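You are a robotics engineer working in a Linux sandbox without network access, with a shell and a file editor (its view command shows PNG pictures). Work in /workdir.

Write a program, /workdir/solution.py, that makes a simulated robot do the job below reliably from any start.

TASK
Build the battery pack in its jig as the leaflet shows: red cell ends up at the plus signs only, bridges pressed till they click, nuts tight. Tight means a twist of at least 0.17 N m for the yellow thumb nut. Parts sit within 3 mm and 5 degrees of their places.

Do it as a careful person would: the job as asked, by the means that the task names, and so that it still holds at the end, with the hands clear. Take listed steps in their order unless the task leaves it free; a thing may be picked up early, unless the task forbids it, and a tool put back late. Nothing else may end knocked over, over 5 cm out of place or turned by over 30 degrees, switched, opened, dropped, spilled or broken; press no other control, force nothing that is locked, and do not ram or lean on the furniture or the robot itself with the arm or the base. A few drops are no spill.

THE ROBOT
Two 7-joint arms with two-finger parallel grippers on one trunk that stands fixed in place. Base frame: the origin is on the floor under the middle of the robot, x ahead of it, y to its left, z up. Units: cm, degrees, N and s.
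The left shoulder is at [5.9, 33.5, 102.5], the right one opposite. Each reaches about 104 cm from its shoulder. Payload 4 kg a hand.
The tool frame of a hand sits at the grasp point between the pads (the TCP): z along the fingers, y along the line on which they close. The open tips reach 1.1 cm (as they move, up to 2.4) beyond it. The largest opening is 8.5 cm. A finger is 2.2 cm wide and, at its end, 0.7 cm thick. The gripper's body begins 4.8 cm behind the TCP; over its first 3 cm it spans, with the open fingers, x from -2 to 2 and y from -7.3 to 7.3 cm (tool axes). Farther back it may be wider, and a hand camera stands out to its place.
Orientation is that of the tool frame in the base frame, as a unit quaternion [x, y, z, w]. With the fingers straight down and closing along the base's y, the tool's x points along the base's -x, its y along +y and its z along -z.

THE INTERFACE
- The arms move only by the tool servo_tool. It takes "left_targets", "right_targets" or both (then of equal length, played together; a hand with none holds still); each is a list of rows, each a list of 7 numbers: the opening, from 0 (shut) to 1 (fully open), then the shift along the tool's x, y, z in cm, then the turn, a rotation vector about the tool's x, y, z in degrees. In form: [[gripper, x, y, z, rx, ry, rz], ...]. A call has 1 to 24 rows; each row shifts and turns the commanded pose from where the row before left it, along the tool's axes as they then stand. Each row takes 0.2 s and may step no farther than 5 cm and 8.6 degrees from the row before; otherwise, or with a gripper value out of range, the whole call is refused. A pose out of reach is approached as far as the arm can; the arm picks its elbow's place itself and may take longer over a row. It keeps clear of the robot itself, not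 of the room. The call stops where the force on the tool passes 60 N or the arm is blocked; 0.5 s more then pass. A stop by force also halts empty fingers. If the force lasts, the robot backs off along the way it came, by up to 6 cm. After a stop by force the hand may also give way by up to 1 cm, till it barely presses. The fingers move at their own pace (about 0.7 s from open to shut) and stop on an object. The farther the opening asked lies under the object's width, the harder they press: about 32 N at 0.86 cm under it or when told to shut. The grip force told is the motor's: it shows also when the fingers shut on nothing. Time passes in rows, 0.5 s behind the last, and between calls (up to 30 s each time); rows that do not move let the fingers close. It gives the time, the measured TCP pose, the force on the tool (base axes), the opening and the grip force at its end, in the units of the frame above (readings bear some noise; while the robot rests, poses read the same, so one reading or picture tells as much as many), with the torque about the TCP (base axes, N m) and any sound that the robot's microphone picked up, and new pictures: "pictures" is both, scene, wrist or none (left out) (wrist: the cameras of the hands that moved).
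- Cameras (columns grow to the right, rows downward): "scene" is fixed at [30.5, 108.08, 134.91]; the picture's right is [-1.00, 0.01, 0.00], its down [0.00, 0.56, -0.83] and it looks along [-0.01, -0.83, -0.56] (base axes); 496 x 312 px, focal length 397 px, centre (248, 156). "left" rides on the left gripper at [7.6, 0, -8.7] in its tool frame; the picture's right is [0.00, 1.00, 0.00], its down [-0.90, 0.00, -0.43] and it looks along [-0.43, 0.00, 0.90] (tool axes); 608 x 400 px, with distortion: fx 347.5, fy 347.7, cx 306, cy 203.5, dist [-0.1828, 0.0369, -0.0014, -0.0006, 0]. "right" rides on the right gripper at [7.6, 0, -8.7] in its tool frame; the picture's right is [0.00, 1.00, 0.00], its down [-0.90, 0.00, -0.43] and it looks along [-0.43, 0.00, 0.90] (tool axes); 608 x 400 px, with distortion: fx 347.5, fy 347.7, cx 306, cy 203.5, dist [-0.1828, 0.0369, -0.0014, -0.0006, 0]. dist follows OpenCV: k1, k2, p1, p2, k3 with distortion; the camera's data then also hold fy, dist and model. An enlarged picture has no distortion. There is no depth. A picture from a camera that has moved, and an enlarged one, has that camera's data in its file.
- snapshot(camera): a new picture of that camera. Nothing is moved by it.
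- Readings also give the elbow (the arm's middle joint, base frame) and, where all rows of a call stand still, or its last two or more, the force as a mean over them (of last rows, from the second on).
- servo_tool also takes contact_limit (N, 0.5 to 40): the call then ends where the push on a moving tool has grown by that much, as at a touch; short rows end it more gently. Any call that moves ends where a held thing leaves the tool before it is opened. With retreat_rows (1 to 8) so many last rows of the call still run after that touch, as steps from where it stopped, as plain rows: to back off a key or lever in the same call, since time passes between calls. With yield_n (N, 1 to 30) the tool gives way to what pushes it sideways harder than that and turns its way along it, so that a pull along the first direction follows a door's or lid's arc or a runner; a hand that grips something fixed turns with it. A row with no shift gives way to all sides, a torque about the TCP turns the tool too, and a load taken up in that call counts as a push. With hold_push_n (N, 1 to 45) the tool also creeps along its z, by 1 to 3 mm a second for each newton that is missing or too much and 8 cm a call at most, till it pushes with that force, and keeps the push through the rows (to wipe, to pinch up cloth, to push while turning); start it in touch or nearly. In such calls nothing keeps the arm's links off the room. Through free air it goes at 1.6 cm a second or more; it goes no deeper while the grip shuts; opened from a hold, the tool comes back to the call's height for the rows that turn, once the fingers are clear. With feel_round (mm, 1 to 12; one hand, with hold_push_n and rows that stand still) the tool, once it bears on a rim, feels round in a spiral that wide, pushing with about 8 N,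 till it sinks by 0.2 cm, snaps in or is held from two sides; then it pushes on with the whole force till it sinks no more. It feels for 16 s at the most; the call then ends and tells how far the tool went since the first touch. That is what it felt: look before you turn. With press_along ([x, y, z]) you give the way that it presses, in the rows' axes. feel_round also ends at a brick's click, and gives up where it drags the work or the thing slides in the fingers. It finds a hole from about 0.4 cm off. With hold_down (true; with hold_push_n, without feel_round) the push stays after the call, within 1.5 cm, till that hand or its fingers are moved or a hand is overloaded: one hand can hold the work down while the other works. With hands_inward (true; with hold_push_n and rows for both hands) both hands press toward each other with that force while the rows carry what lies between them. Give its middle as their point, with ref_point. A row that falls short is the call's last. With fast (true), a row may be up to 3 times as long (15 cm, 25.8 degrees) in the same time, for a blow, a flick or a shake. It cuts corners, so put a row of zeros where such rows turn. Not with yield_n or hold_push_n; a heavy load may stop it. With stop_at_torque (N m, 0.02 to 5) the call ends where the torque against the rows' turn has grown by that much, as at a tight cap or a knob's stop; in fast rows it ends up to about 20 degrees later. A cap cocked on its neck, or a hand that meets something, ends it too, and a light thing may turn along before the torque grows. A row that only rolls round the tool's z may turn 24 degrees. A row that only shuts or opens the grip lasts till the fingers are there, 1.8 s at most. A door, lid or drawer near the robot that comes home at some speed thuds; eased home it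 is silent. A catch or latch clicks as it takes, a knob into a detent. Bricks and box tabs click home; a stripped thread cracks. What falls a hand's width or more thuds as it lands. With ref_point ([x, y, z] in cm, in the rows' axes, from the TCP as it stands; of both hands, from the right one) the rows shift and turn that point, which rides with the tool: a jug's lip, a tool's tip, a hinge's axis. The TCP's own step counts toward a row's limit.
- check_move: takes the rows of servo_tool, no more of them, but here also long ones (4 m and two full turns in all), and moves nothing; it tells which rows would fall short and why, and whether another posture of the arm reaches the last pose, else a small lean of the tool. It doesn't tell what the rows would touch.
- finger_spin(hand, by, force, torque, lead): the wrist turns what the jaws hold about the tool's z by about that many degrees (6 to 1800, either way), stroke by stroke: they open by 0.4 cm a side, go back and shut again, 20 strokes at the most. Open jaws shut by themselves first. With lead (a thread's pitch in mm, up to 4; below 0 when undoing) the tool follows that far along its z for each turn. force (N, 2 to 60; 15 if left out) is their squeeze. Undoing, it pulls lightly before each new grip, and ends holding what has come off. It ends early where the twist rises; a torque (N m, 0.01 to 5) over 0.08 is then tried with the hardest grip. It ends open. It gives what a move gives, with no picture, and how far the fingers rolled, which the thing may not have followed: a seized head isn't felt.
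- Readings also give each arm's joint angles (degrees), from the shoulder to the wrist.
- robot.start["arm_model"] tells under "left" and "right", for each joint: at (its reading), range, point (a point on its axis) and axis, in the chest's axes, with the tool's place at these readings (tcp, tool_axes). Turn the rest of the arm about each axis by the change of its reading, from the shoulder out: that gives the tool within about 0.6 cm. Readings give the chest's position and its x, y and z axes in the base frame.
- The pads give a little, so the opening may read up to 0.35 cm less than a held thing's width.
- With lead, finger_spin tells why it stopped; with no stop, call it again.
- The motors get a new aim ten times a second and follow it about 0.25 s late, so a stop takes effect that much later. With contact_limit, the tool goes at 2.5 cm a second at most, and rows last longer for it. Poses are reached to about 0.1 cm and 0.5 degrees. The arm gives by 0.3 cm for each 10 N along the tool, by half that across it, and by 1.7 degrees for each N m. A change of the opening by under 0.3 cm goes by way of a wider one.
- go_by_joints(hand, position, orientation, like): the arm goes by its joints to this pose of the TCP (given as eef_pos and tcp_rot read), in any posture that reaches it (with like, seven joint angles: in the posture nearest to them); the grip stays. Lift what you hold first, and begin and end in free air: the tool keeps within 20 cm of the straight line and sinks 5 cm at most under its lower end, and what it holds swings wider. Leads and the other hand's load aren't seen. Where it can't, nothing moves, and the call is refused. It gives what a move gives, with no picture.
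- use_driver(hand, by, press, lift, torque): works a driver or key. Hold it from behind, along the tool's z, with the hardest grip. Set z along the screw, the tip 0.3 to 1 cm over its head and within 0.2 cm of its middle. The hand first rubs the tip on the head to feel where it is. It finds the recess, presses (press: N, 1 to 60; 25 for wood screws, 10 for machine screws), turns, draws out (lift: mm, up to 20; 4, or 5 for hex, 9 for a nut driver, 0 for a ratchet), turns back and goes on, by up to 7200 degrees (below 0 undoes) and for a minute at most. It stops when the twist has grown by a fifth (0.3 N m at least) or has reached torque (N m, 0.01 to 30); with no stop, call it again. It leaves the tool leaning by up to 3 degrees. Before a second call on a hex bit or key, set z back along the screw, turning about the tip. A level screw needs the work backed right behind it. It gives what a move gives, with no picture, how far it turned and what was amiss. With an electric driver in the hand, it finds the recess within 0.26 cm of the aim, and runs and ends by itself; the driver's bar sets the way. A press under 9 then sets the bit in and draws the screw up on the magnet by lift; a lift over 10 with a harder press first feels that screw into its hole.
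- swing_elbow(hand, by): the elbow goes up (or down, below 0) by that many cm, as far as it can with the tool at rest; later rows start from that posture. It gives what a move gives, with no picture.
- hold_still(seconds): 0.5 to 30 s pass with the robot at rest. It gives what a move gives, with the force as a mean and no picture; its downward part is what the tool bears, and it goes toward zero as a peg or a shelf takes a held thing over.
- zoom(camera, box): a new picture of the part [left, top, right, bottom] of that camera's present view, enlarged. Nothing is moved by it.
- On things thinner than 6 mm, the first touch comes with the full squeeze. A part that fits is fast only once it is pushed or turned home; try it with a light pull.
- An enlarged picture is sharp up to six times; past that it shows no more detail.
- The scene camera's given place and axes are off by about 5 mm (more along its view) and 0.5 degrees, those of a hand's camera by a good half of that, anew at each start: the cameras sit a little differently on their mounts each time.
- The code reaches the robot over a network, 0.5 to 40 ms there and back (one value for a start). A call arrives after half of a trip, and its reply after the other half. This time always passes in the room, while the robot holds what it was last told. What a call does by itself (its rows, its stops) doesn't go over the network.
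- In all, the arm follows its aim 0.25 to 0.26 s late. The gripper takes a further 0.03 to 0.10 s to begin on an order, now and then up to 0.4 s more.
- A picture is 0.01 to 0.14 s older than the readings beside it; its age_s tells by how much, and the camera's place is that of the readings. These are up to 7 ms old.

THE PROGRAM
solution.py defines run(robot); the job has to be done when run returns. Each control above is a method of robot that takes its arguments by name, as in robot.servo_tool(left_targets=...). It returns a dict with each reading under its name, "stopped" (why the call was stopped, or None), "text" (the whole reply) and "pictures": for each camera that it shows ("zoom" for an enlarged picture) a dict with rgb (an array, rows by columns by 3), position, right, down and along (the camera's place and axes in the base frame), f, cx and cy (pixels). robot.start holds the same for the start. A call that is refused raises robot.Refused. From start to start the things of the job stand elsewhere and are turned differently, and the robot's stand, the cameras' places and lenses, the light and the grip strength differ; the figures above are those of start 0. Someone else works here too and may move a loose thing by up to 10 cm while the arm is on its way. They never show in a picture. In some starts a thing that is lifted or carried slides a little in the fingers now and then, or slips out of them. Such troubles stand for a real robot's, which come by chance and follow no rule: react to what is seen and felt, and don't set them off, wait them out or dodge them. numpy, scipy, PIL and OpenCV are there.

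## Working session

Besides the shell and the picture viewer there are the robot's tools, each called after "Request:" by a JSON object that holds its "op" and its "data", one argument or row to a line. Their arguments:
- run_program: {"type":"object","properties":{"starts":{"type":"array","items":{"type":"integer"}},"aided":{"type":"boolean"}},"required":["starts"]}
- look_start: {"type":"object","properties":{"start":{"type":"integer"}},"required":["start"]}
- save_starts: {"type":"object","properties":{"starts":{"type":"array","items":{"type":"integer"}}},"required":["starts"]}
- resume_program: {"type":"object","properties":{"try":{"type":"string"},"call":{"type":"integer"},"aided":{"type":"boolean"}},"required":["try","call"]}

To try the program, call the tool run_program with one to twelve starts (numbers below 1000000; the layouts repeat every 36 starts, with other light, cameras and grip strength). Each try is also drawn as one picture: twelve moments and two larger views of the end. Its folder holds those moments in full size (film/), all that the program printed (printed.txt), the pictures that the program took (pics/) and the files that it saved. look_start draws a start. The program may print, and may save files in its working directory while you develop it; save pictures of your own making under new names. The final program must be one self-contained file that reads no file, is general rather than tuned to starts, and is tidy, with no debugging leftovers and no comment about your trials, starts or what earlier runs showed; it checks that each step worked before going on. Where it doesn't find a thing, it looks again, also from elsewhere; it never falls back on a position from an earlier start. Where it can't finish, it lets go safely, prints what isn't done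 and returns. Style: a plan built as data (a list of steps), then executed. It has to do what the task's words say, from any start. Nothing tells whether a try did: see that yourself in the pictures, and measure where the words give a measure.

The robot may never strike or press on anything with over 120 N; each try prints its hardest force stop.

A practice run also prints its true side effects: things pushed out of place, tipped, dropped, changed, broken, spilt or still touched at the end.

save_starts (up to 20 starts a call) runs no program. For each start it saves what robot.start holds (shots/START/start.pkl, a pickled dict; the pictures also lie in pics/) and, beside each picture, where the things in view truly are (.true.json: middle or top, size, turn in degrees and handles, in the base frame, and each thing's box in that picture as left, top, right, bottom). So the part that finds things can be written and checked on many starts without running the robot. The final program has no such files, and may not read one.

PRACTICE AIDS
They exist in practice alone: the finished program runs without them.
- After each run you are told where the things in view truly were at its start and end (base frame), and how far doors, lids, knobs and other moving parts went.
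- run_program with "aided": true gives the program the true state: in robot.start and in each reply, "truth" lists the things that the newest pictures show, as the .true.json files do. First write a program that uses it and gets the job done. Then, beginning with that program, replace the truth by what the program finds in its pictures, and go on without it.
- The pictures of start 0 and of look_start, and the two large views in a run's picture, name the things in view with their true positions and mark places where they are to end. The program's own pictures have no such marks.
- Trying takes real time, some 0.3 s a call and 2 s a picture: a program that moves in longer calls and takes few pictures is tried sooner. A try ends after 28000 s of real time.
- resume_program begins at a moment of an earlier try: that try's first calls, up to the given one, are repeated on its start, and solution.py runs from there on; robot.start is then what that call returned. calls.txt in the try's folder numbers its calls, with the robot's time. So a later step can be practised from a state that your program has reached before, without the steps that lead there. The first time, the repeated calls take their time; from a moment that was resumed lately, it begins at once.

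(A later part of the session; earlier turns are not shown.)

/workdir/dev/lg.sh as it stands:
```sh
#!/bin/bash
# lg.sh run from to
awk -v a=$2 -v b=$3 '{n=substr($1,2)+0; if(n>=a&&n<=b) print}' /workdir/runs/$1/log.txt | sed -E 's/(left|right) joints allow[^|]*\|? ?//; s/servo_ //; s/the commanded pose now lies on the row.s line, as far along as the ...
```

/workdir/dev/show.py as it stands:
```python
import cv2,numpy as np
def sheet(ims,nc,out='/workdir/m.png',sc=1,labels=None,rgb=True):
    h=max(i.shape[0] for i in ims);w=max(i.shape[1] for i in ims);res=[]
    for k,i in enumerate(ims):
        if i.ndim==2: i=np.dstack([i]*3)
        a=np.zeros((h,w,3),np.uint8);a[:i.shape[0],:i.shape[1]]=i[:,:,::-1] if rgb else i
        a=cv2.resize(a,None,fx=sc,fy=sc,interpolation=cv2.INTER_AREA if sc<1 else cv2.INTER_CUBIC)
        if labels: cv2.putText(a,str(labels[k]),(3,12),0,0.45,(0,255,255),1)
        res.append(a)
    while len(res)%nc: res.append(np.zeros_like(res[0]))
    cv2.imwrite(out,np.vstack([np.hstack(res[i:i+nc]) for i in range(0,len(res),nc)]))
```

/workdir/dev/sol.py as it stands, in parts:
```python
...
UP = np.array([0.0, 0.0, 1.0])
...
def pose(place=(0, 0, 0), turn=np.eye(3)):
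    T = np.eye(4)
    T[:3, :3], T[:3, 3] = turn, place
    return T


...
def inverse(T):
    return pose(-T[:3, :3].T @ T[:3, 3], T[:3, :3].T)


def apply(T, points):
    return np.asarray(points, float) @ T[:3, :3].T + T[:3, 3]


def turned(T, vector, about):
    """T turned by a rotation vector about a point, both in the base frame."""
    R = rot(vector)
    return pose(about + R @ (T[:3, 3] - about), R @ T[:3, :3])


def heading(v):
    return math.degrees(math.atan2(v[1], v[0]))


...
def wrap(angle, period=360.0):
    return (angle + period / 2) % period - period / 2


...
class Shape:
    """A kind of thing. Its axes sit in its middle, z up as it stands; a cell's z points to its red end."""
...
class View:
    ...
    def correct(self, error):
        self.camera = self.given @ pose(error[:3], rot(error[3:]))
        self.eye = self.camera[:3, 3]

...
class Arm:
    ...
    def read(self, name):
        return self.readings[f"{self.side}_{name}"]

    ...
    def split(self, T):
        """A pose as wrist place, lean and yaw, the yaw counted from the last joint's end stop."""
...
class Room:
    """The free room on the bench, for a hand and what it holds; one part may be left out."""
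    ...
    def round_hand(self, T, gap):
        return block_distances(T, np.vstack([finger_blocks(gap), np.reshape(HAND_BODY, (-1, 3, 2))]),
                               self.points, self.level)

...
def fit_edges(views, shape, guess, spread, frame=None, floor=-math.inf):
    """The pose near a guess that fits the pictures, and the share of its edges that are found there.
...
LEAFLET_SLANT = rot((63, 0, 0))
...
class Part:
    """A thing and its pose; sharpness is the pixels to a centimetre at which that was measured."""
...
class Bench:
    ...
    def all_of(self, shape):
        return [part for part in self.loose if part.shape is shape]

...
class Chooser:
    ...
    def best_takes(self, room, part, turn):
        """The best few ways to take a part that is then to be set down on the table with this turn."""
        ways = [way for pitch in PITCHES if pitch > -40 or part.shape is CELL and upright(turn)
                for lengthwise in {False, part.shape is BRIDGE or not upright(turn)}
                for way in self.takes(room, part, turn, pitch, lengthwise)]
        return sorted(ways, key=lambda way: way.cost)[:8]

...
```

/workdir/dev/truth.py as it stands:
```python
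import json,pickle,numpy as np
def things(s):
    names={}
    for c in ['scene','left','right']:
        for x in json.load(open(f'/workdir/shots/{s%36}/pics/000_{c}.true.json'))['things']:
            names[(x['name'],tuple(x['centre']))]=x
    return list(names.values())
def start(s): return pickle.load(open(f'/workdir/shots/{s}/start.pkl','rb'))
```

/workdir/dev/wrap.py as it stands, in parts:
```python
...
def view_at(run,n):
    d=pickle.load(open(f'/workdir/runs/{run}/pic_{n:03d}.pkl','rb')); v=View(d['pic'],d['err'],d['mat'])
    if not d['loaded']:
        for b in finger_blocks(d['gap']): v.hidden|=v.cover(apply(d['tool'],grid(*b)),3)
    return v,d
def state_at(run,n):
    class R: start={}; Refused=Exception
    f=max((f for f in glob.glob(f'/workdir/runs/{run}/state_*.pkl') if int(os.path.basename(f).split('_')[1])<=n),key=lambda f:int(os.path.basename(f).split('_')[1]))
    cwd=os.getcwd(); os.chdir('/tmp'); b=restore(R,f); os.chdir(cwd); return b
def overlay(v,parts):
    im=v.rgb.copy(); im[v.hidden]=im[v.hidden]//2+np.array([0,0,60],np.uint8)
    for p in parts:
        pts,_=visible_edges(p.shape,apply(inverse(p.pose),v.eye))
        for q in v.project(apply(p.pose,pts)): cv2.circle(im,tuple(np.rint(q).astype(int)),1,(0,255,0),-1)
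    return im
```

```bash
cd /workdir && dev/lg.sh 037_start157 280 345 | cut -c1-220; echo; dev/lg.sh 038_start169 256 325 | cut -c1-200
```

```text
[281 436s] recover>grip l 1 [88.29,-1.43,86.16] F [-1.0,0.3,0.3] g 8.55 0.0 
[282 437s] recover l 3 [86.51,-0.65,91.68] F [-0.7,-0.4,0.2] g 8.55 0.2 
[283 448s] approach>slide_leaflet>travel>travel l 21 [34.97,63.91,108.19] F [0.9,0.3,-0.3] g 8.55 0.0 
[284 453s] approach>slide_leaflet>travel r 21 [78.35,-3.27,82.96] F [0.0,1.0,-0.3] g 0.02 21.4 
[285 456s] approach>slide_leaflet>shove r 12 {cl: 4} [81.2,-3.74,78.0] F [-0.1,0.4,-0.2] g 0.02 21.8 
[286 460s] approach>slide_leaflet>shove r 16 {cl: 6} [86.42,-9.65,77.99] F [0.7,0.9,1.4] g 0.02 21.9 
[287 460s] approach>slide_leaflet>shove r 1 [86.12,-9.38,77.97] F [0.1,1.1,1.0] g 0.02 21.6 
[288 462s] approach>slide_leaflet>shove r 5 [83.42,-9.11,82.31] F [-0.6,0.1,-0.6] g 0.02 21.2 
[289 464s] approach>slide_leaflet>tour>view_at>travel r 8 [79.21,-4.78,99.19] F [0.6,-0.5,0.1] g 8.47 0.0 
[291 465s] approach>slide_leaflet>tour>view_at snapshot right pic 1
[292 467s] approach>slide_leaflet>tour>view_at>travel r 3 [79.15,-2.06,99.02] F [-0.1,-0.4,-0.1] g 8.47 0.1 
[294 468s] approach>slide_leaflet>tour>view_at snapshot right pic 2
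[295 472s] approach>hunt>tour>view_at>travel r 5 [86.73,-9.76,98.11] F [-0.5,0.3,0.4] g 8.47 0.1 
[297 473s] approach>hunt>tour>view_at snapshot right pic 3
[298 479s] approach>hunt>examine>views_round>view_at>travel>travel r 23 [34.79,-63.82,107.85] F [0.5,-0.2,0.1] g 8.47 0.1 
[299 484s] approach>hunt>examine>views_round>view_at>travel l 22 [85.37,-7.04,86.21] F [-1.0,0.0,-0.8] g 8.55 0.1 
[301 485s] approach>hunt>examine>views_round>view_at snapshot left pic 4
[302 488s] approach>hunt>examine>views_round>view_at>travel l 9 [86.93,-6.16,87.4] F [-0.2,-0.5,0.0] g 8.55 0.0 
[304 489s] approach>hunt>examine>views_round>view_at snapshot left pic 5
[305 491s] approach>hunt>examine>views_round>view_at>travel l 10 [88.29,-3.13,87.12] F [-1.2,1.0,-1.1] g 8.55 0.0 
[307 492s] approach>hunt>examine>views_round>view_at snapshot left pic 6
[308 495s] approach>hunt>examine>views_round>view_at>travel l 9 [88.16,-1.28,86.35] F [-0.1,-0.2,-0.2] g 8.55 0.1 
[310 496s] approach>hunt>examine>views_round>view_at snapshot left pic 7
[310 496s] PRINT Trouble: no hand can get at the bridge.
[310 496s] TROUBLE no hand can get at the bridge
[311 497s] recover>grip l 1 [88.18,-1.27,86.37] F [0.2,0.7,-0.4] g 8.55 0.1 
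[312 498s] recover l 3 [86.31,-0.57,91.8] F [-0.5,0.0,0.0] g 8.55 0.0 
[313 504s] approach>hunt>tour>view_at>travel l 13 [85.57,-3.65,97.52] F [-0.1,-0.1,0.9] g 8.55 0.1 
[315 506s] approach>hunt>tour>view_at snapshot left pic 8
[316 509s] approach>hunt>examine>views_round>view_at>travel l 12 [85.77,-7.17,86.45] F [-0.2,-0.9,-1.8] g 8.55 0.0 
[318 510s] approach>hunt>examine>views_round>view_at snapshot left pic 9
[319 512s] approach>hunt>examine>views_round>view_at>travel l 9 [87.01,-6.24,87.31] F [-0.1,-0.3,0.4] g 8.55 0.1 
[321 513s] approach>hunt>examine>views_round>view_at snapshot left pic 10
[322 516s] approach>hunt>examine>views_round>view_at>travel l 10 [88.27,-2.97,87.25] F [0.8,-0.2,0.9] g 8.55 0.1 
[324 517s] approach>hunt>examine>views_round>view_at snapshot left pic 11
[325 519s] approach>hunt>examine>views_round>view_at>travel l 9 [87.97,-1.43,86.4] F [0.0,-0.2,-0.4] g 8.55 0.1 
[327 520s] approach>hunt>examine>views_round>view_at snapshot left pic 12
[327 520s] PRINT Trouble: no hand can get at the bridge.
[327 520s] TROUBLE no hand can get at the bridge
[328 522s] recover>grip l 1 [87.97,-1.44,86.4] F [-0.1,0.0,1.3] g 8.55 0.1 
[329 524s] recover l 3 [86.53,-0.8,91.78] F [-0.1,0.0,0.3] g 8.55 0.0 
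[330 530s] approach>hunt>tour>view_at>travel l 13 [85.42,-3.63,97.46] F [-0.2,0.5,0.8] g 8.55 0.0 
[332 531s] approach>hunt>tour>view_at snapshot left pic 13
[333 534s] approach>hunt>examine>views_round>view_at>travel l 12 [85.58,-7.03,86.43] F [-0.2,-0.3,-0.6] g 8.55 0.1 
[335 535s] approach>hunt>examine>views_round>view_at snapshot left pic 14
[336 537s] approach>hunt>examine>views_round>view_at>travel l 9 [87.16,-6.01,87.24] F [-0.1,-0.8,-0.3] g 8.55 0.1 
[338 538s] approach>hunt>examine>views_round>view_at snapshot left pic 15
[339 541s] approach>hunt>examine>views_round>view_at>travel l 10 [88.37,-3.05,87.21] F [-0.2,0.5,-0.2] g 8.55 0.0 
[341 542s] approach>hunt>examine>views_round>view_at snapshot left pic 16
[342 544s] approach>hunt>examine>views_round>view_at>travel l 9 [88.22,-1.46,86.44] F [0.3,0.0,1.0] g 8.55 0.1 
[344 545s] approach>hunt>examine>views_round>view_at snapshot left pic 17
[344 545s] PRINT Trouble: no hand can get at the bridge.
[344 545s] TROUBLE no hand can get at the bridge
[345 547s] recover>grip l 1 [88.21,-1.49,86.47] F [-0.6,0.1,0.6] g 8.55 0.1 

[257 378s] recover>grip l 1 [92.29,5.15,86.05] F [-0.7,0.4,-1.1] g 8.5 0.0 
[258 379s] recover l 3 [90.17,5.9,91.07] F [0.9,-0.4,0.2] g 8.5 0.1 
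[259 388s] approach>slide_leaflet>travel>travel l 21 [35.0,63.93,107.97] F [0.6,0.3,0.2] g 8.5 0.0 
[260 393s] approach>slide_leaflet>travel r 24 [83.39,2.35,82.23] F [0.4,0.5,0.2] g 0.0 23.2 
[261 394s] approach>slide_leaflet>travel r 1 [83.48,2.27,81.69] F [-0.5,-0.9,0.5] g 0.0 23.3 
[262 397s] approach>slide_leaflet>shove r 12 {cl: 4} [87.57,2.41,77.57] F [0.1,-0.1,0.1] g 0.0 23.5 
[263 400s] approach>slide_leaflet>shove r 16 {cl: 6} [92.92,-3.19,77.46] F [0.2,0.7,0.7] g 0.0 23.4 
[264 401s] approach>slide_leaflet>shove r 1 [92.63,-2.98,77.44] F [-0.1,-0.3,-0.5] g 0.0 23.3 
[265 403s] approach>slide_leaflet>shove r 6 [89.08,-2.92,81.0] F [-0.4,0.8,-0.8] g 0.0 23.2 
[266 405s] approach>slide_leaflet>tour>view_at>travel r 9 [82.21,-0.08,98.6] F [0.5,0.8,0.3] g 8.54 0.1 
[268 406s] approach>slide_leaflet>tour>view_at snapshot right pic 1
[269 408s] approach>slide_leaflet>tour>view_at>travel r 3 [81.74,2.79,98.0] F [-0.6,0.2,-0.3] g 8.54 0.0 
[271 408s] approach>slide_leaflet>tour>view_at snapshot right pic 2
[272 416s] approach>travel>travel r 21 [35.05,-64.28,108.28] F [0.8,-0.1,-0.5] g 8.54 0.1 
[273 422s] approach>travel l 24 [93.63,3.85,81.93] F [0.0,0.3,0.0] g 3.88 0.0 
[274 423s] approach>travel l 1 [93.71,4.02,81.32] F [0.3,0.2,-0.2] g 3.88 0.0 
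[276 424s] approach>follow_part>look snapshot left pic 3
[277 426s] approach l 4 {cl: 6} [96.84,2.37,78.08] F [0.3,0.5,-0.4] g 3.88 0.0 
[279 427s] approach>follow_part>look snapshot left pic 4
[280 428s] take l 2 [97.27,1.89,77.94] F [-0.2,0.3,0.2] g 3.88 0.0 
[281 430s] take l 5 {cl: 4} [98.63,1.3,76.97] F [0.1,0.5,-0.5] g 3.88 0.0 
[282 431s] take>grip l 1 [98.64,1.31,77.0] F [-0.3,-0.6,1.0] g 2.0 29.1 
[283 432s] take l 3 [98.75,1.32,79.49] F [-0.5,-0.6,-0.9] g 2.0 29.0 
[284 438s] put>travel l 24 [66.93,-12.59,84.4] F [-0.2,0.5,-0.3] g 2.0 28.4 
[285 439s] put>travel l 3 [66.82,-12.71,79.37] F [0.6,-1.1,-0.5] g 2.0 28.3 
[287 440s] put>check_grip snapshot left pic 5
[287 440s] LOAD slid bridge pitch 61 fit [0. 0.03 0.14] turn -0.0 e 0.80 true [-0.02 0.06 -0.01] 1
[287 440s] LOAD full bridge pitch 61 fit [-0.03 0.02 0.08] turn -0.4 e 0.85 true [-0.02 0.06 -0.01] 1
[288 441s] put l 3 {cl: 4} [66.96,-12.67,78.33] F [-0.6,0.5,-0.4] g 2.0 29.0 
[289 442s] put l 2 {cl: 4} [66.84,-12.66,77.8] F [-1.1,-0.8,0.2] g 2.0 29.0 
[290 444s] put l 10 {cl: 4} [66.85,-12.66,76.99] F [0.0,1.6,1.0] g 2.0 29.8 stopped in row 6 : TOUCH; 
[291 445s] let_go>grip l 1 [66.85,-12.66,76.98] F [0.2,0.1,-0.3] g 3.08 0.1 
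[292 446s] let_go l 3 [65.02,-13.7,78.26] F [-0.2,0.3,0.0] g 3.08 0.0 
[293 449s] approach>travel>travel>keep_posture l swing_ 0 {by: 30} [65.03,-13.69,78.23] F [0.2,-0.3,-0.1] g 3.08 0.0 left hand out of reach,approached as far as the arm can: row 1
[294 455s] approach>travel>travel l 24 [43.66,52.99,102.45] F [0.0,-0.4,-0.4] g 3.08 0.1 
[295 456s] approach>travel>travel l 5 [34.45,63.83,107.78] F [0.3,0.1,0.9] g 3.08 0.1 
[296 460s] approach>travel r 18 [68.06,-11.95,83.23] F [0.9,0.8,0.3] g 3.17 0.0 
[298 462s] approach>follow_part>look snapshot right pic 6
[299 464s] approach r 3 {cl: 6} [67.85,-12.04,79.12] F [0.1,0.4,0.4] g 3.17 0.1 
[301 465s] approach>follow_part>look snapshot right pic 7
[302 466s] take r 2 [67.94,-12.01,78.48] F [1.1,0.6,-0.2] g 3.17 0.0 
[303 467s] take r 4 {cl: 4} [67.91,-11.94,77.26] F [-0.1,-0.4,1.0] g 3.17 0.0 
[304 468s] take>grip r 1 [67.94,-11.99,77.27] F [0.0,-0.3,0.1] g 2.0 28.8 
[305 469s] take r 3 [67.94,-11.95,79.78] F [-0.1,0.4,0.2] g 2.0 28.7 
[306 473s] put>travel r 16 [65.39,0.95,87.66] F [0.5,0.0,-0.8] g 2.0 28.8 
[308 474s] put>check_grip snapshot right pic 8
[308 474s] LOAD slid bridge pitch 0 fit [-0. -0.04 -0.01] turn 0.0 e 0.79 true [-0.02 -0.03 0.01] 1
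[308 474s] LOAD full bridge pitch 0 fit [-0.09 -0.04 0.13] turn 2.4 e 0.89 true [-0.02 -0.03 0.01] 1
[309 475s] put r 3 {cl: 4} [65.35,0.99,86.41] F [0.7,0.4,0.2] g 2.0 29.3 
[310 476s] put r 2 {cl: 4} [65.31,0.97,86.07] F [0.4,-0.3,-0.3] g 2.0 28.5 
[311 478s] put r 8 {cl: 4} [65.3,0.94,84.88] F [1.2,0.7,0.6] g 2.0 28.9 heard: snap | stopped in row 7 : TOUCH; 
[312 479s] let_go>grip r 1 [65.19,0.97,84.88] F [-0.8,-0.4,-0.1] g 3.08 0.1 
[313 480s] let_go r 2 [65.23,0.93,86.85] F [-0.3,0.1,0.1] g 3.08 0.0 
[315 481s] snapshot right pic 9
[315 481s] SEATED 0.94 [-0.05 0. 0.03]
[315 481s] DONE 9 real 124 [[32,62,7,36,-7,83,18],[-3,22,66,85,-20,86,22]]
[316 484s] view_at>travel r 8 [78.5,-14.27,103.32] F [0.2,-0.5,0.2] g 8.49 0.0 
[318 485s] view_at snapshot right pic 10
[319 490s] withdraw>travel r 17 [35.0,-63.95,108.17] F [0.4,0.2,0.2] g 8.49 0.0 
[320 492s] withdraw>travel>keep_posture l swing_ 0 {by: 30} [34.49,63.81,107.76] F [0.1,0.7,0.5] g 3.08 0.0 left hand out of reach,approached as far as the arm can: row 1
[321 492s] withdraw>travel l 1 [35.01,63.97,108.01] F [0.4,0.6,0.1] g 3.08 0.1 
[321 492s] DONE withdraw real 134 [[-22,17,34,83,-9,84,10],[-19,17,40,83,-11,84,12]]
```

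```bash
cd /workdir && cat src/40_fit.py src/20_view.py; sed -n 83,125p src/41_spot.py; cat src/42_base.py
```

```text
# ---------------------------------------------------------------- measuring a thing by its edges

PROFILE_STEP = 0.5


def visible_edges(shape, eye):
    """Points on the edges that show from an eye in the shape's own axes, and each edge's direction."""
    found = []
    for z, face_shows in zip(shape.body, (eye[2] < shape.body[0], eye[2] > shape.body[1])):
        rim = shape.rim(z, 0.25 if shape.size[0] < 9 else 0.5)
        side_shows = ((eye - rim[:, :3]) * rim[:, 3:]).sum(1) > 0
        found.append(rim[face_shows ^ side_shows if shape is CELL else face_shows | side_shows])
    found += [mark for mark in shape.marks if (eye[2] - mark[0, 2]) * mark[0, 2] > 0]
    found = np.vstack(found)
    points, directions = found[:, :3], np.cross(UP, found[:, 3:])
    radius, away = shape.size[0] / 2, np.hypot(*eye[:2])
    if shape.round and away > 2 * radius:
        heights = np.arange(shape.body[0] + 0.3, shape.body[1] - 0.2, 0.35)
        flanks = [radius * bearing(heading(eye) + s * math.degrees(math.acos(radius / away))) + UP * z
                  for s in (-1, 1) for z in heights]
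        points, directions = np.vstack([points, flanks]), np.vstack([directions, [UP] * len(flanks)])
    return points, directions


def edge_profiles(view, pixels, normals, reach):
    """How strongly the colour changes along each normal: for choosing an edge, and for placing it."""
    steps = np.arange(-reach - 1, reach + 2) * PROFILE_STEP
    colours = view.sample(view.even, pixels[:, None] + steps[:, None] * normals[:, None])
    logs = np.log(colours + 0.08)
    change = logs[:, 2:] - logs[:, :-2]
    strength = np.linalg.norm(change - 0.6 * change.mean(-1, keepdims=True), axis=-1)
    return strength / (strength + 0.06), np.linalg.norm(colours[:, 2:] - colours[:, :-2], axis=-1)


def best_on_grid(strength, slopes, spread):
    """The move within the spread that lays the most edges onto changes of colour."""
    pixels_moved = np.percentile(np.abs(slopes), 90, axis=0) * spread
    counts = np.clip(np.rint(pixels_moved / 1.2), 0, 9).astype(int)
    moves = grid(*(np.arange(-n, n + 1) * s / max(n, 1) for n, s in zip(counts, spread)))
    slack = 1 + 2 * round(np.max(pixels_moved / np.maximum(counts, 1)) * 0.5 / PROFILE_STEP - 0.5)
    strength = cv2.dilate(strength, np.ones((1, max(slack, 1)), np.uint8))
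    last = strength.shape[1] - 1
    index = np.clip(np.rint(moves @ slopes.T / PROFILE_STEP) + last // 2, 0, last).astype(int)
    scores = strength[np.arange(len(slopes)), index].mean(1) - 0.01 * ((moves / spread) ** 2).sum(1)
    return moves[scores.argmax()]


def edge_offsets(strength, sharpness, doubt):
    """Pixels from each point to its edge, and how much that edge counts."""
    steps = (np.arange(strength.shape[1]) - strength.shape[1] // 2) * PROFILE_STEP
    peaks = (sharpness[:, 1:-1] >= sharpness[:, :-2]) & (sharpness[:, 1:-1] > sharpness[:, 2:])
    merit = peaks * strength[:, 1:-1] ** 2 * np.exp(-0.5 * (steps[1:-1] / doubt) ** 2)
    rows, at = np.arange(len(merit)), merit.argmax(1) + 1
    before, peak, after = (sharpness[rows, at + i] for i in (-1, 0, 1))
    between = np.clip(0.5 * (after - before) / np.maximum(2 * peak - before - after, 1e-6), -0.5, 0.5)
    return steps[at] + between * PROFILE_STEP, (merit.max(1) > 0) * np.clip(strength[rows, at] * 3 - 0.6, 0, 1)


def edges_in(view, shape, T, nudged, floor):
    """The pixels and normals of the edges that show at a pose, and how far they move toward each nudged pose."""
    points, directions = visible_edges(shape, apply(inverse(T), view.eye))
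    shown = view.shows(view.project(apply(T, points))) & (apply(T, points)[:, 2] > floor)
    points, directions = points[shown], directions[shown]
    pixels = view.project(apply(T, points))
    normals = unit(view.project(apply(T, points + 0.01 * directions)) - pixels)[:, ::-1] * (1, -1)
    return pixels, normals, np.array([((view.project(apply(N, points)) - pixels) * normals).sum(1) for N in nudged]).T


def fit_edges(views, shape, guess, spread, frame=None, floor=-math.inf):
    """The pose near a guess that fits the pictures, and the share of its edges that are found there.

    The spread tells how far it may shift and turn along each axis of the frame. Nothing shows below the floor.
    """
    frame = pose(guess[:3, 3]) if frame is None else frame
    free = np.flatnonzero(spread)
    spread = np.array(spread, float)[free]

    def moved(x):
        full = np.zeros(6)
        full[free] = x
        return frame @ pose(full[:3], rot(full[3:])) @ inverse(frame) @ guess

    def profiles(reach):
        found = [edge_profiles(view, *edges[:2], reach) for view, edges in zip(views, shown) if len(edges[0])]
        return [np.vstack(kind) for kind in zip(*found)]

    x = np.zeros(len(free))
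    for doubt in (None if len(free) < 5 else 4.0, 3.0, 2.0, 1.5, 1.2):
        shown = [edges_in(view, shape, moved(x), [moved(x + step) for step in 0.01 * np.eye(len(x))], floor)
                 for view in views]
        slopes = np.vstack([edges[2] for edges in shown]) / 0.01
        if len(slopes) < 12:
            return guess, 0.0
        if doubt is None:
            reach = math.ceil(min((np.abs(slopes) @ spread).max(), 80) / PROFILE_STEP)
            x = best_on_grid(profiles(reach)[0], slopes, spread)
            continue
        offsets, trust = edge_offsets(*profiles(round(5 * doubt)), doubt)
        step, prior = np.zeros(len(x)), np.diag(4 / spread ** 2)
        for _ in range(4):
            weights = trust / (1 + ((offsets - slopes @ step) / (0.45 * doubt)) ** 2)
            step = np.linalg.solve(slopes.T * weights @ slopes + prior, slopes.T * weights @ offsets - prior @ x)
        x = x + step
    near = max(1.2, 0.06 * views[0].scale(guess[:3, 3]))
    return moved(x), float(np.mean(trust * (np.abs(offsets - slopes @ step) < near)))

# ---------------------------------------------------------------- pictures

PIXEL_MIDDLE = 0.5
MAT_RGB = np.array([0.80, 1.0, 0.88])
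# hue from, hue to, least saturation, most saturation, least and most brightness against the mat's
COLOURS = {
    "mat": [(105, 170, 0.11, 0.36, 0.35, 2.0)],
    "wood": [(22, 44, 0.25, 0.56, 0.6, 9.0)],
    "purple": [(235, 300, 0.25, 1.0, 0.15, 9.0)],
    "red": [(325, 370, 0.28, 1.0, 0.25, 9.0)],
    "orange": [(10, 27, 0.52, 1.0, 0.3, 9.0), (10, 32, 0.62, 1.0, 0.3, 9.0), (10, 24, 0.4, 1.0, 1.5, 9.0)],
    "yellow": [(35, 58, 0.55, 1.0, 0.3, 9.0), (41, 58, 0.35, 1.0, 1.5, 9.0)],
    "teal": [(170, 200, 0.33, 1.0, 0.2, 9.0), (174, 205, 0.15, 1.0, 0.9, 9.0)],
    "pale": [(0, 360, 0.0, 0.15, 1.0, 9.0)],
    "dark": [(0, 360, 0.0, 0.6, 0.0, 0.68)],
}


class View:
    """A picture with its camera, whose place is corrected by the mount's known error."""

    def __init__(self, picture, error=np.zeros(6), mat=None):
        self.rgb = picture["rgb"]
        self.size = self.rgb.shape[1], self.rgb.shape[0]
        u, _, vt = np.linalg.svd(np.array([picture["right"], picture["down"], picture["along"]], float).T)
        self.given = pose(picture["position"], u @ vt)
        self.focal = np.array([picture["f"], picture.get("fy", picture["f"])], float)
        self.centre = np.array([picture["cx"], picture["cy"]], float) - PIXEL_MIDDLE
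        self.dist = np.array(picture.get("dist", np.zeros(5)), float)
        self.correct(error)
        self.hidden = np.zeros(self.rgb.shape[:2], bool)
        smooth = cv2.GaussianBlur(self.rgb.astype(np.float32) / 255, (0, 0), 0.7)
        self.mat = self.mat_colour(smooth, mat)
        self.even = smooth * (MAT_RGB / self.mat).astype(np.float32)
        self.hsv = cv2.cvtColor(self.even, cv2.COLOR_RGB2HSV)
        self.masks = {}

    @staticmethod
    def mat_colour(smooth, usual):
        """The green mat's colour in this picture: the measure of its brightness and colour cast."""
        pixels = smooth[::4, ::4]
        hue, saturation, value = cv2.split(cv2.cvtColor(np.ascontiguousarray(pixels), cv2.COLOR_RGB2HSV))
        green = (hue > 65) & (hue < 162) & (saturation > 0.1) & (saturation < 0.36) & (value > 0.18)
        if green.mean() > 0.05:
            return np.median(pixels[green], axis=0)
        return np.array([0.34, 0.4, 0.33]) if usual is None else usual

    def correct(self, error):
        self.camera = self.given @ pose(error[:3], rot(error[3:]))
        self.eye = self.camera[:3, 3]

    def mask(self, colours):
        if colours not in self.masks:
            hue, saturation, value = cv2.split(self.hsv)
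            found = np.zeros(hue.shape, bool)
            for first, last, grey, full, dim, bright in sum((COLOURS[name] for name in colours), []):
                found |= (((hue - first) % 360 <= last - first) & (saturation >= grey) & (saturation <= full)
                          & (value >= dim) & (value <= bright))
            self.masks[colours] = found
        return self.masks[colours]

    def test(self, points, colours):
        """For each point: whether it is in sight, and whether one of the colours shows there."""
        pixels = self.project(points)
        index = np.clip(np.rint(pixels), 0, np.array(self.size) - 1).astype(int)
        seen = self.shows(pixels)
        return seen, seen & self.mask(colours)[index[..., 1], index[..., 0]]

    def project(self, points):
        """Pixels of points; those behind the camera or far to its side land outside the picture."""
        local = (np.asarray(points, float) - self.eye) @ self.camera[:3, :3]
        depth = np.maximum(local[..., 2], np.maximum(np.hypot(local[..., 0], local[..., 1]) / 2.0, 1e-3))
        x, y = local[..., 0] / depth, local[..., 1] / depth
        k1, k2, p1, p2, k3 = self.dist
        r2 = x * x + y * y
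        bulge = 1 + r2 * (k1 + r2 * (k2 + r2 * k3))
        bent = np.stack([x * bulge + 2 * p1 * x * y + p2 * (r2 + 2 * x * x),
                         y * bulge + p1 * (r2 + 2 * y * y) + 2 * p2 * x * y], -1)
        return bent * self.focal + self.centre

    def ground(self, pixels, z):
        """Where the rays of pixels meet the level z."""
        lens = np.array([[self.focal[0], 0, self.centre[0]], [0, self.focal[1], self.centre[1]], [0, 0, 1]])
        level = cv2.undistortPointsIter(np.array(pixels, float).reshape(-1, 1, 2), lens, self.dist, None, None,
                                        (cv2.TERM_CRITERIA_COUNT, 15, 0)).reshape(-1, 2)
        rays = np.column_stack([level, np.ones(len(level))]) @ self.camera[:3, :3].T
        return self.eye + rays * ((z - self.eye[2]) / np.minimum(rays[:, 2], -0.02))[:, None]

    def sample(self, image, pixels):
        grid = np.asarray(pixels, np.float32)
        rows = grid.reshape(-1, grid.shape[-2], 2)
        found = cv2.remap(image, rows, None, cv2.INTER_LINEAR, borderMode=cv2.BORDER_REPLICATE)
        return found.reshape(grid.shape[:-1] + image.shape[2:])

    def shows(self, pixels, border=2):
        pixels = np.asarray(pixels)
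        inside = ((pixels >= border) & (pixels <= np.array(self.size) - 1 - border)).all(-1)
        index = np.clip(np.rint(pixels), 0, np.array(self.size) - 1).astype(int)
        return inside & ~self.hidden[index[..., 1], index[..., 0]]

    def cover(self, points, margin=0):
        """The part of the picture that the hull of the points covers."""
        covered = np.zeros(self.hidden.shape, np.uint8)
        ahead = points[(points - self.eye) @ self.camera[:3, 2] > 0.5]
        if len(ahead) > 2:
            hull = cv2.convexHull(np.rint(self.project(ahead)).astype(np.int32))
            cv2.fillConvexPoly(covered, hull, 1)
            cv2.polylines(covered, [hull], True, 1, 2 * margin + 1)
        return covered > 0

    def scale(self, point):
        """Pixels to a centimetre at that point."""
        return self.focal[0] / np.linalg.norm(point - self.eye)

def agreement(views, probe, clouds):
    """How well the views bear out the probe at each of its placings, from 0 to 1."""
    seen, hits = np.sum([view.test(clouds, probe.colours) for view in views], axis=(0, -1))
    share = (hits if probe.shown else seen - hits) / np.maximum(seen, 0.6 * len(probe.points))
    return np.minimum(share / probe.share, 1) * (0.95 + 0.05 * share)


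def spot(views, rest, places, least=0.5, yaws=None):
    """The scores and poses, best first and well apart, of the places at which the views show this rest."""
    yaws = rest.yaws if yaws is None else yaws
    turns = np.array([rot(UP * yaw).T for yaw in yaws])
    at, turn = np.divmod(np.arange(len(places) * len(turns)), len(turns))
    scores = np.ones(len(at))
    for probe in rest.probes:
        scores *= agreement(views, probe, places[at, None] + (probe.points @ turns)[turn])
        at, turn, scores = (a[scores >= least] for a in (at, turn, scores))
    found = []
    while len(scores):
        best = scores.argmax()
        away, off = np.linalg.norm(places[at] - places[at[best]], axis=1), wrap(yaws[turn] - yaws[turn[best]])
        alike = (away < 1.5) & (np.abs(off) < 25) & (scores > 0.96 * scores[best])
        found.append((scores[best], flat(*places[at[alike]].mean(0), yaws[turn[best]] + off[alike].mean())))
        at, turn, scores = (a[away > max(1.5, 0.6 * np.abs(rest.probes[0].points[:, 0]).max())]
                            for a in (at, turn, scores))
    return found


def likely_places(view, rest, level, middle, radius):
    """Places on the table over which the view shows the rest's first colour."""
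    first = rest.probes[0]
    width = 1 + 2 * round(0.6 * view.focal[0] / max(view.eye[2] - level, 10))
    mask = cv2.morphologyEx(np.uint8(view.mask(first.colours) & ~view.hidden), cv2.MORPH_OPEN, np.ones((2, 2)))
    pixels = np.argwhere(cv2.dilate(mask, np.ones((width, width)))[::2, ::2])[:, ::-1] * 2
    if not len(pixels):
        return np.zeros((0, 3))
    places = view.ground(pixels, level + first.points[:, 2].mean())[:, :2]
    places = places[np.linalg.norm(places - middle[:2], axis=1) < radius]
    places = np.unique(np.rint(places / rest.step) @ (1, 1j)) * rest.step
    return np.column_stack([places.real, places.imag, np.full(len(places), level)])

# ---------------------------------------------------------------- finding the base, and the cameras' mounts

SIGNS = np.array([(x, y, SIGN_Z) for x in POCKETS for y in (-SIGN_Y, SIGN_Y)])
SIGN_IS_PLUS = np.repeat(PLUS, 2)
# how far an arm's idea of the base's place and turn may be off, and its camera's place and turn
ARM_DOUBTS = np.array([0.1, 0.1, 0.05, 0.06] + [0.25] * 6)


def sign_inks(view):
    """How much each pixel looks like a white minus and like a red plus."""
    red, green, blue = cv2.split(view.even)
    return np.minimum(np.minimum(red, green), blue), red - np.maximum(green, blue)


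def match_signs(view, guess):
    """The base's pose near a guess, either way round, by its row of signs; None if they aren't there."""
    blur = 0.12 * view.scale(guess[:3, 3])
    white, red = (cv2.GaussianBlur(ink, (0, 0), blur) for ink in sign_inks(view))
    between = SIGNS[:-2] + (PITCH / 2, 0, 0)
    steps = np.arange(-2.0, 2.01, 0.16)
    shifts = np.array([(x, y, 0) for x in steps for y in steps])[:, None]
    best = 0.0, None
    for yaw in np.add.outer((0, 180), np.arange(-9, 9.1, 1.5)).ravel():
        T = guess @ flat(0, 0, 0, yaw)
        signs, ground = view.project(apply(T, SIGNS) + shifts), view.project(apply(T, between) + shifts)
        reds = view.sample(red, signs[:, SIGN_IS_PLUS]) - view.sample(red, ground).mean(1, keepdims=True)
        whites = view.sample(white, signs[:, ~SIGN_IS_PLUS]) - view.sample(white, ground).mean(1, keepdims=True)
        score = np.clip(reds, -0.2, 0.3).mean(1) * np.clip(whites, -0.2, 0.4).mean(1).clip(0)
        if score.max() > best[0]:
            best = score.max(), shifted(T, shifts[score.argmax(), 0])
    return best[1] if best[0] > 0.015 else None


def sign_middles(view, base):
    """The numbers of the signs that show whole, and the pixels of their middles."""
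    inks = sign_inks(view)
    patch = np.stack(np.meshgrid(np.linspace(-0.65, 0.65, 53), np.linspace(-0.45, 0.45, 37), [0.0]), -1)[:, :, 0]
    numbers, pixels = [], []
    for number, (middle, plus) in enumerate(zip(SIGNS, SIGN_IS_PLUS)):
        for _ in range(3):
            grid = view.project(apply(base, middle + patch))
            ink = view.sample(inks[int(plus)], grid)
            low, peak = np.percentile(ink, (20, 99))
            weight = np.clip((ink - low) / max(peak - low, 0.05) - 0.4, 0, 0.3)
            middle = middle + (weight[..., None] * patch).sum((0, 1)) / max(weight.sum(), 1e-6)
        area = weight.mean() / 0.3 * 1.3 * 0.9
        rim = max(weight[:, 0].mean(), weight[:, -1].mean(), weight[0].mean(), weight[-1].mean())
        if view.shows(grid).all() and peak - low > 0.15 and 0.09 < area < 0.38 and rim < 0.04:
            numbers.append(number)
            pixels.append(view.project(apply(base, middle)))
    return numbers, np.array(pixels)


def adjust(base, sightings):
    """For each hand's sightings of the signs: the base's pose in that arm's terms, and its camera's error."""
    def unpack(x):
        return [(shifted(base, x[:3] + own[:3]) @ flat(0, 0, 0, x[3] + own[3]), own[4:])
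                for own in x[4:].reshape(-1, len(ARM_DOUBTS))]

    def misses(x):
        found = [x[4:] / np.tile(ARM_DOUBTS, len(sightings))]
        for (T, error), hand in zip(unpack(x), sightings):
            for view, numbers, pixels in hand:
                view.correct(error)
                found.append((view.project(apply(T, SIGNS[numbers])) - pixels).ravel() / view.scale(T[:3, 3]) / 0.02)
        return np.concatenate(found)

    x = np.zeros(4 + len(ARM_DOUBTS) * len(sightings))
    for loss in ("soft_l1", "cauchy"):
        x = least_squares(misses, x, loss=loss).x
    return unpack(x)
```

```bash
cd /workdir && cat > /tmp/a.py <<'E'
import sys; sys.path.insert(0,'/workdir/dev')
from wrap import *
import truth,glob
BOARD=Shape("leaflet",(42.0,29.7,0.1),("pale",),body=(-0.05,0.05))
ON=pose(turn=LEAFLET_SLANT)@pose((0,14.85,0))
def refine(views,L,sp=1.5,tn=3):
    T,e=fit_edges(views,BOARD,L@ON,(sp,sp,0,0,0,tn),L)
    return T@inverse(ON),e
def err(L,c,yaw): return (apply(inverse(L),(*c[:2],74.2))[:2]-(0,9.65)),round(wrap(yaw-heading(L[:3,0])),1)
for s in (144,147,148,149,152,157,169,172,175,176,177,179):
    run=f'034_start{s}'; n=int([f for f in glob.glob(f'runs/{run}/state_*_step0.pkl')][0].split('_')[-2]); f=state_at(run,n)
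    t=[t for t in truth.things(s) if t['name']=='leaflet']
    views=[]
    for p in sorted(glob.glob(f'runs/{run}/pic_*.pkl')):
        k=int(p[-7:-4])
        if k<=n:
            v,d=view_at(run,k); v.correct([a for a in f.arms if a.side==d['side']][0].camera_error); views.append(v)
    t0=time.time(); L,e=refine(views,f.bench.leaflet)
    if t: print(s,'old',err(f.bench.leaflet,t[0]['centre'],t[0]['yaw']),'new',err(L,t[0]['centre'],t[0]['yaw']),'%.2f %.1fs'%(e,time.time()-t0))
    else: print(s,(inverse(L)@f.bench.leaflet)[:2,3],e)
for run,src,n,ks in (('037_start157','034_start157',280,(291,294)),('038_start169','034_start169',256,(268,271))):
    f=state_at(src,n); st=f.bench.leaflet; G=turned(st,-UP*math.degrees(6.8/38),apply(st,(19,0,0)))
    vs=[view_at(run,k) for k in ks]; t=[t for t in vs[0][1]['truth'] if t['name']=='leaflet'][0]
    L,e=refine([v for v,_ in vs],G)
    print(run,'pred',err(G,t['centre'],t['yaw']),'new',err(L,t['centre'],t['yaw']),e)
E
python3 /tmp/a.py
```

```text
144 [ 0.11 -0.28] 0.658647894859314
147 [ 0.18 -0.3 ] 0.6536418199539185
148 old (array([-0.07, -0.09]), -0.4) new (array([ 0.06, -0.36]), -0.6) 0.73 0.2s
149 old (array([-0.28, -0.14]), 0.1) new (array([-0.05, -0.49]), -0.4) 0.59 0.2s
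152 old (array([-0.06,  0.01]), -0.8) new (array([-0.01, -0.21]), -0.3) 0.81 0.2s
157 old (array([-0.15, -0.04]), 0.1) new (array([-0.01, -0.41]), -0.3) 0.63 0.2s
169 [ 0.08 -0.31] 0.6527920961380005
172 old (array([-0.25, -0.06]), -0.1) new (array([ 0.02, -0.46]), -0.1) 0.55 0.2s
175 old (array([-0.  , -0.05]), -0.1) new (array([-0.01, -0.26]), -0.1) 0.60 0.1s
176 [ 0.16 -0.5 ] 0.7424349188804626
177 [ 0.1  -0.39] 0.719757616519928
179 old (array([-0.27, -0.  ]), -0.4) new (array([-0.12, -0.32]), -0.3) 0.66 0.1s
037_start157 pred (array([-1.  ,  0.16]), 0.3) new (array([-0.07, -0.19]), -0.4) 1.0
038_start169 pred (array([-1.07,  0.27]), 1.4) new (array([-0.03, -0.1 ]), 0.4) 0.8280254602432251
```

```bash
cd /workdir && cat > /tmp/b.py <<'E'
exec(open('/tmp/a.py').read().split("for s in")[0])
from show import sheet
f=state_at('034_start157',280); st=f.bench.leaflet; G=turned(st,-UP*math.degrees(6.8/38),apply(st,(19,0,0)))
vs=[view_at('037_start157',k)[0] for k in (291,294,297,301)]
L,e=refine(vs[:2],G)
ims=[overlay(v,[Part(BOARD,L@ON)]) for v in vs]
T,e=fit_edges(vs,BOARD,L@ON,(1,1,0.5,3,0,2),L); print(inverse(L)@T@inverse(ON),e)
sheet(ims,2,sc=1.4)
b=f.bench; p=b.all_of(BRIDGE)[0]; c=f.chooser; c.tight=True
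b.leaflet=L; print([(round(w.cost,1),w.width,Room(b,p).round_hand(w.take,w.gap)[0].min()) for w in c.best_takes(Room(b,p),p,np.eye(3))])
E
python3 /tmp/b.py
```

```text
[[ 1.   -0.   -0.   -0.01]
 [ 0.    1.    0.05 -0.1 ]
 [-0.   -0.05  1.    0.51]
 [ 0.    0.    0.    1.  ]] 1.0
[]
```

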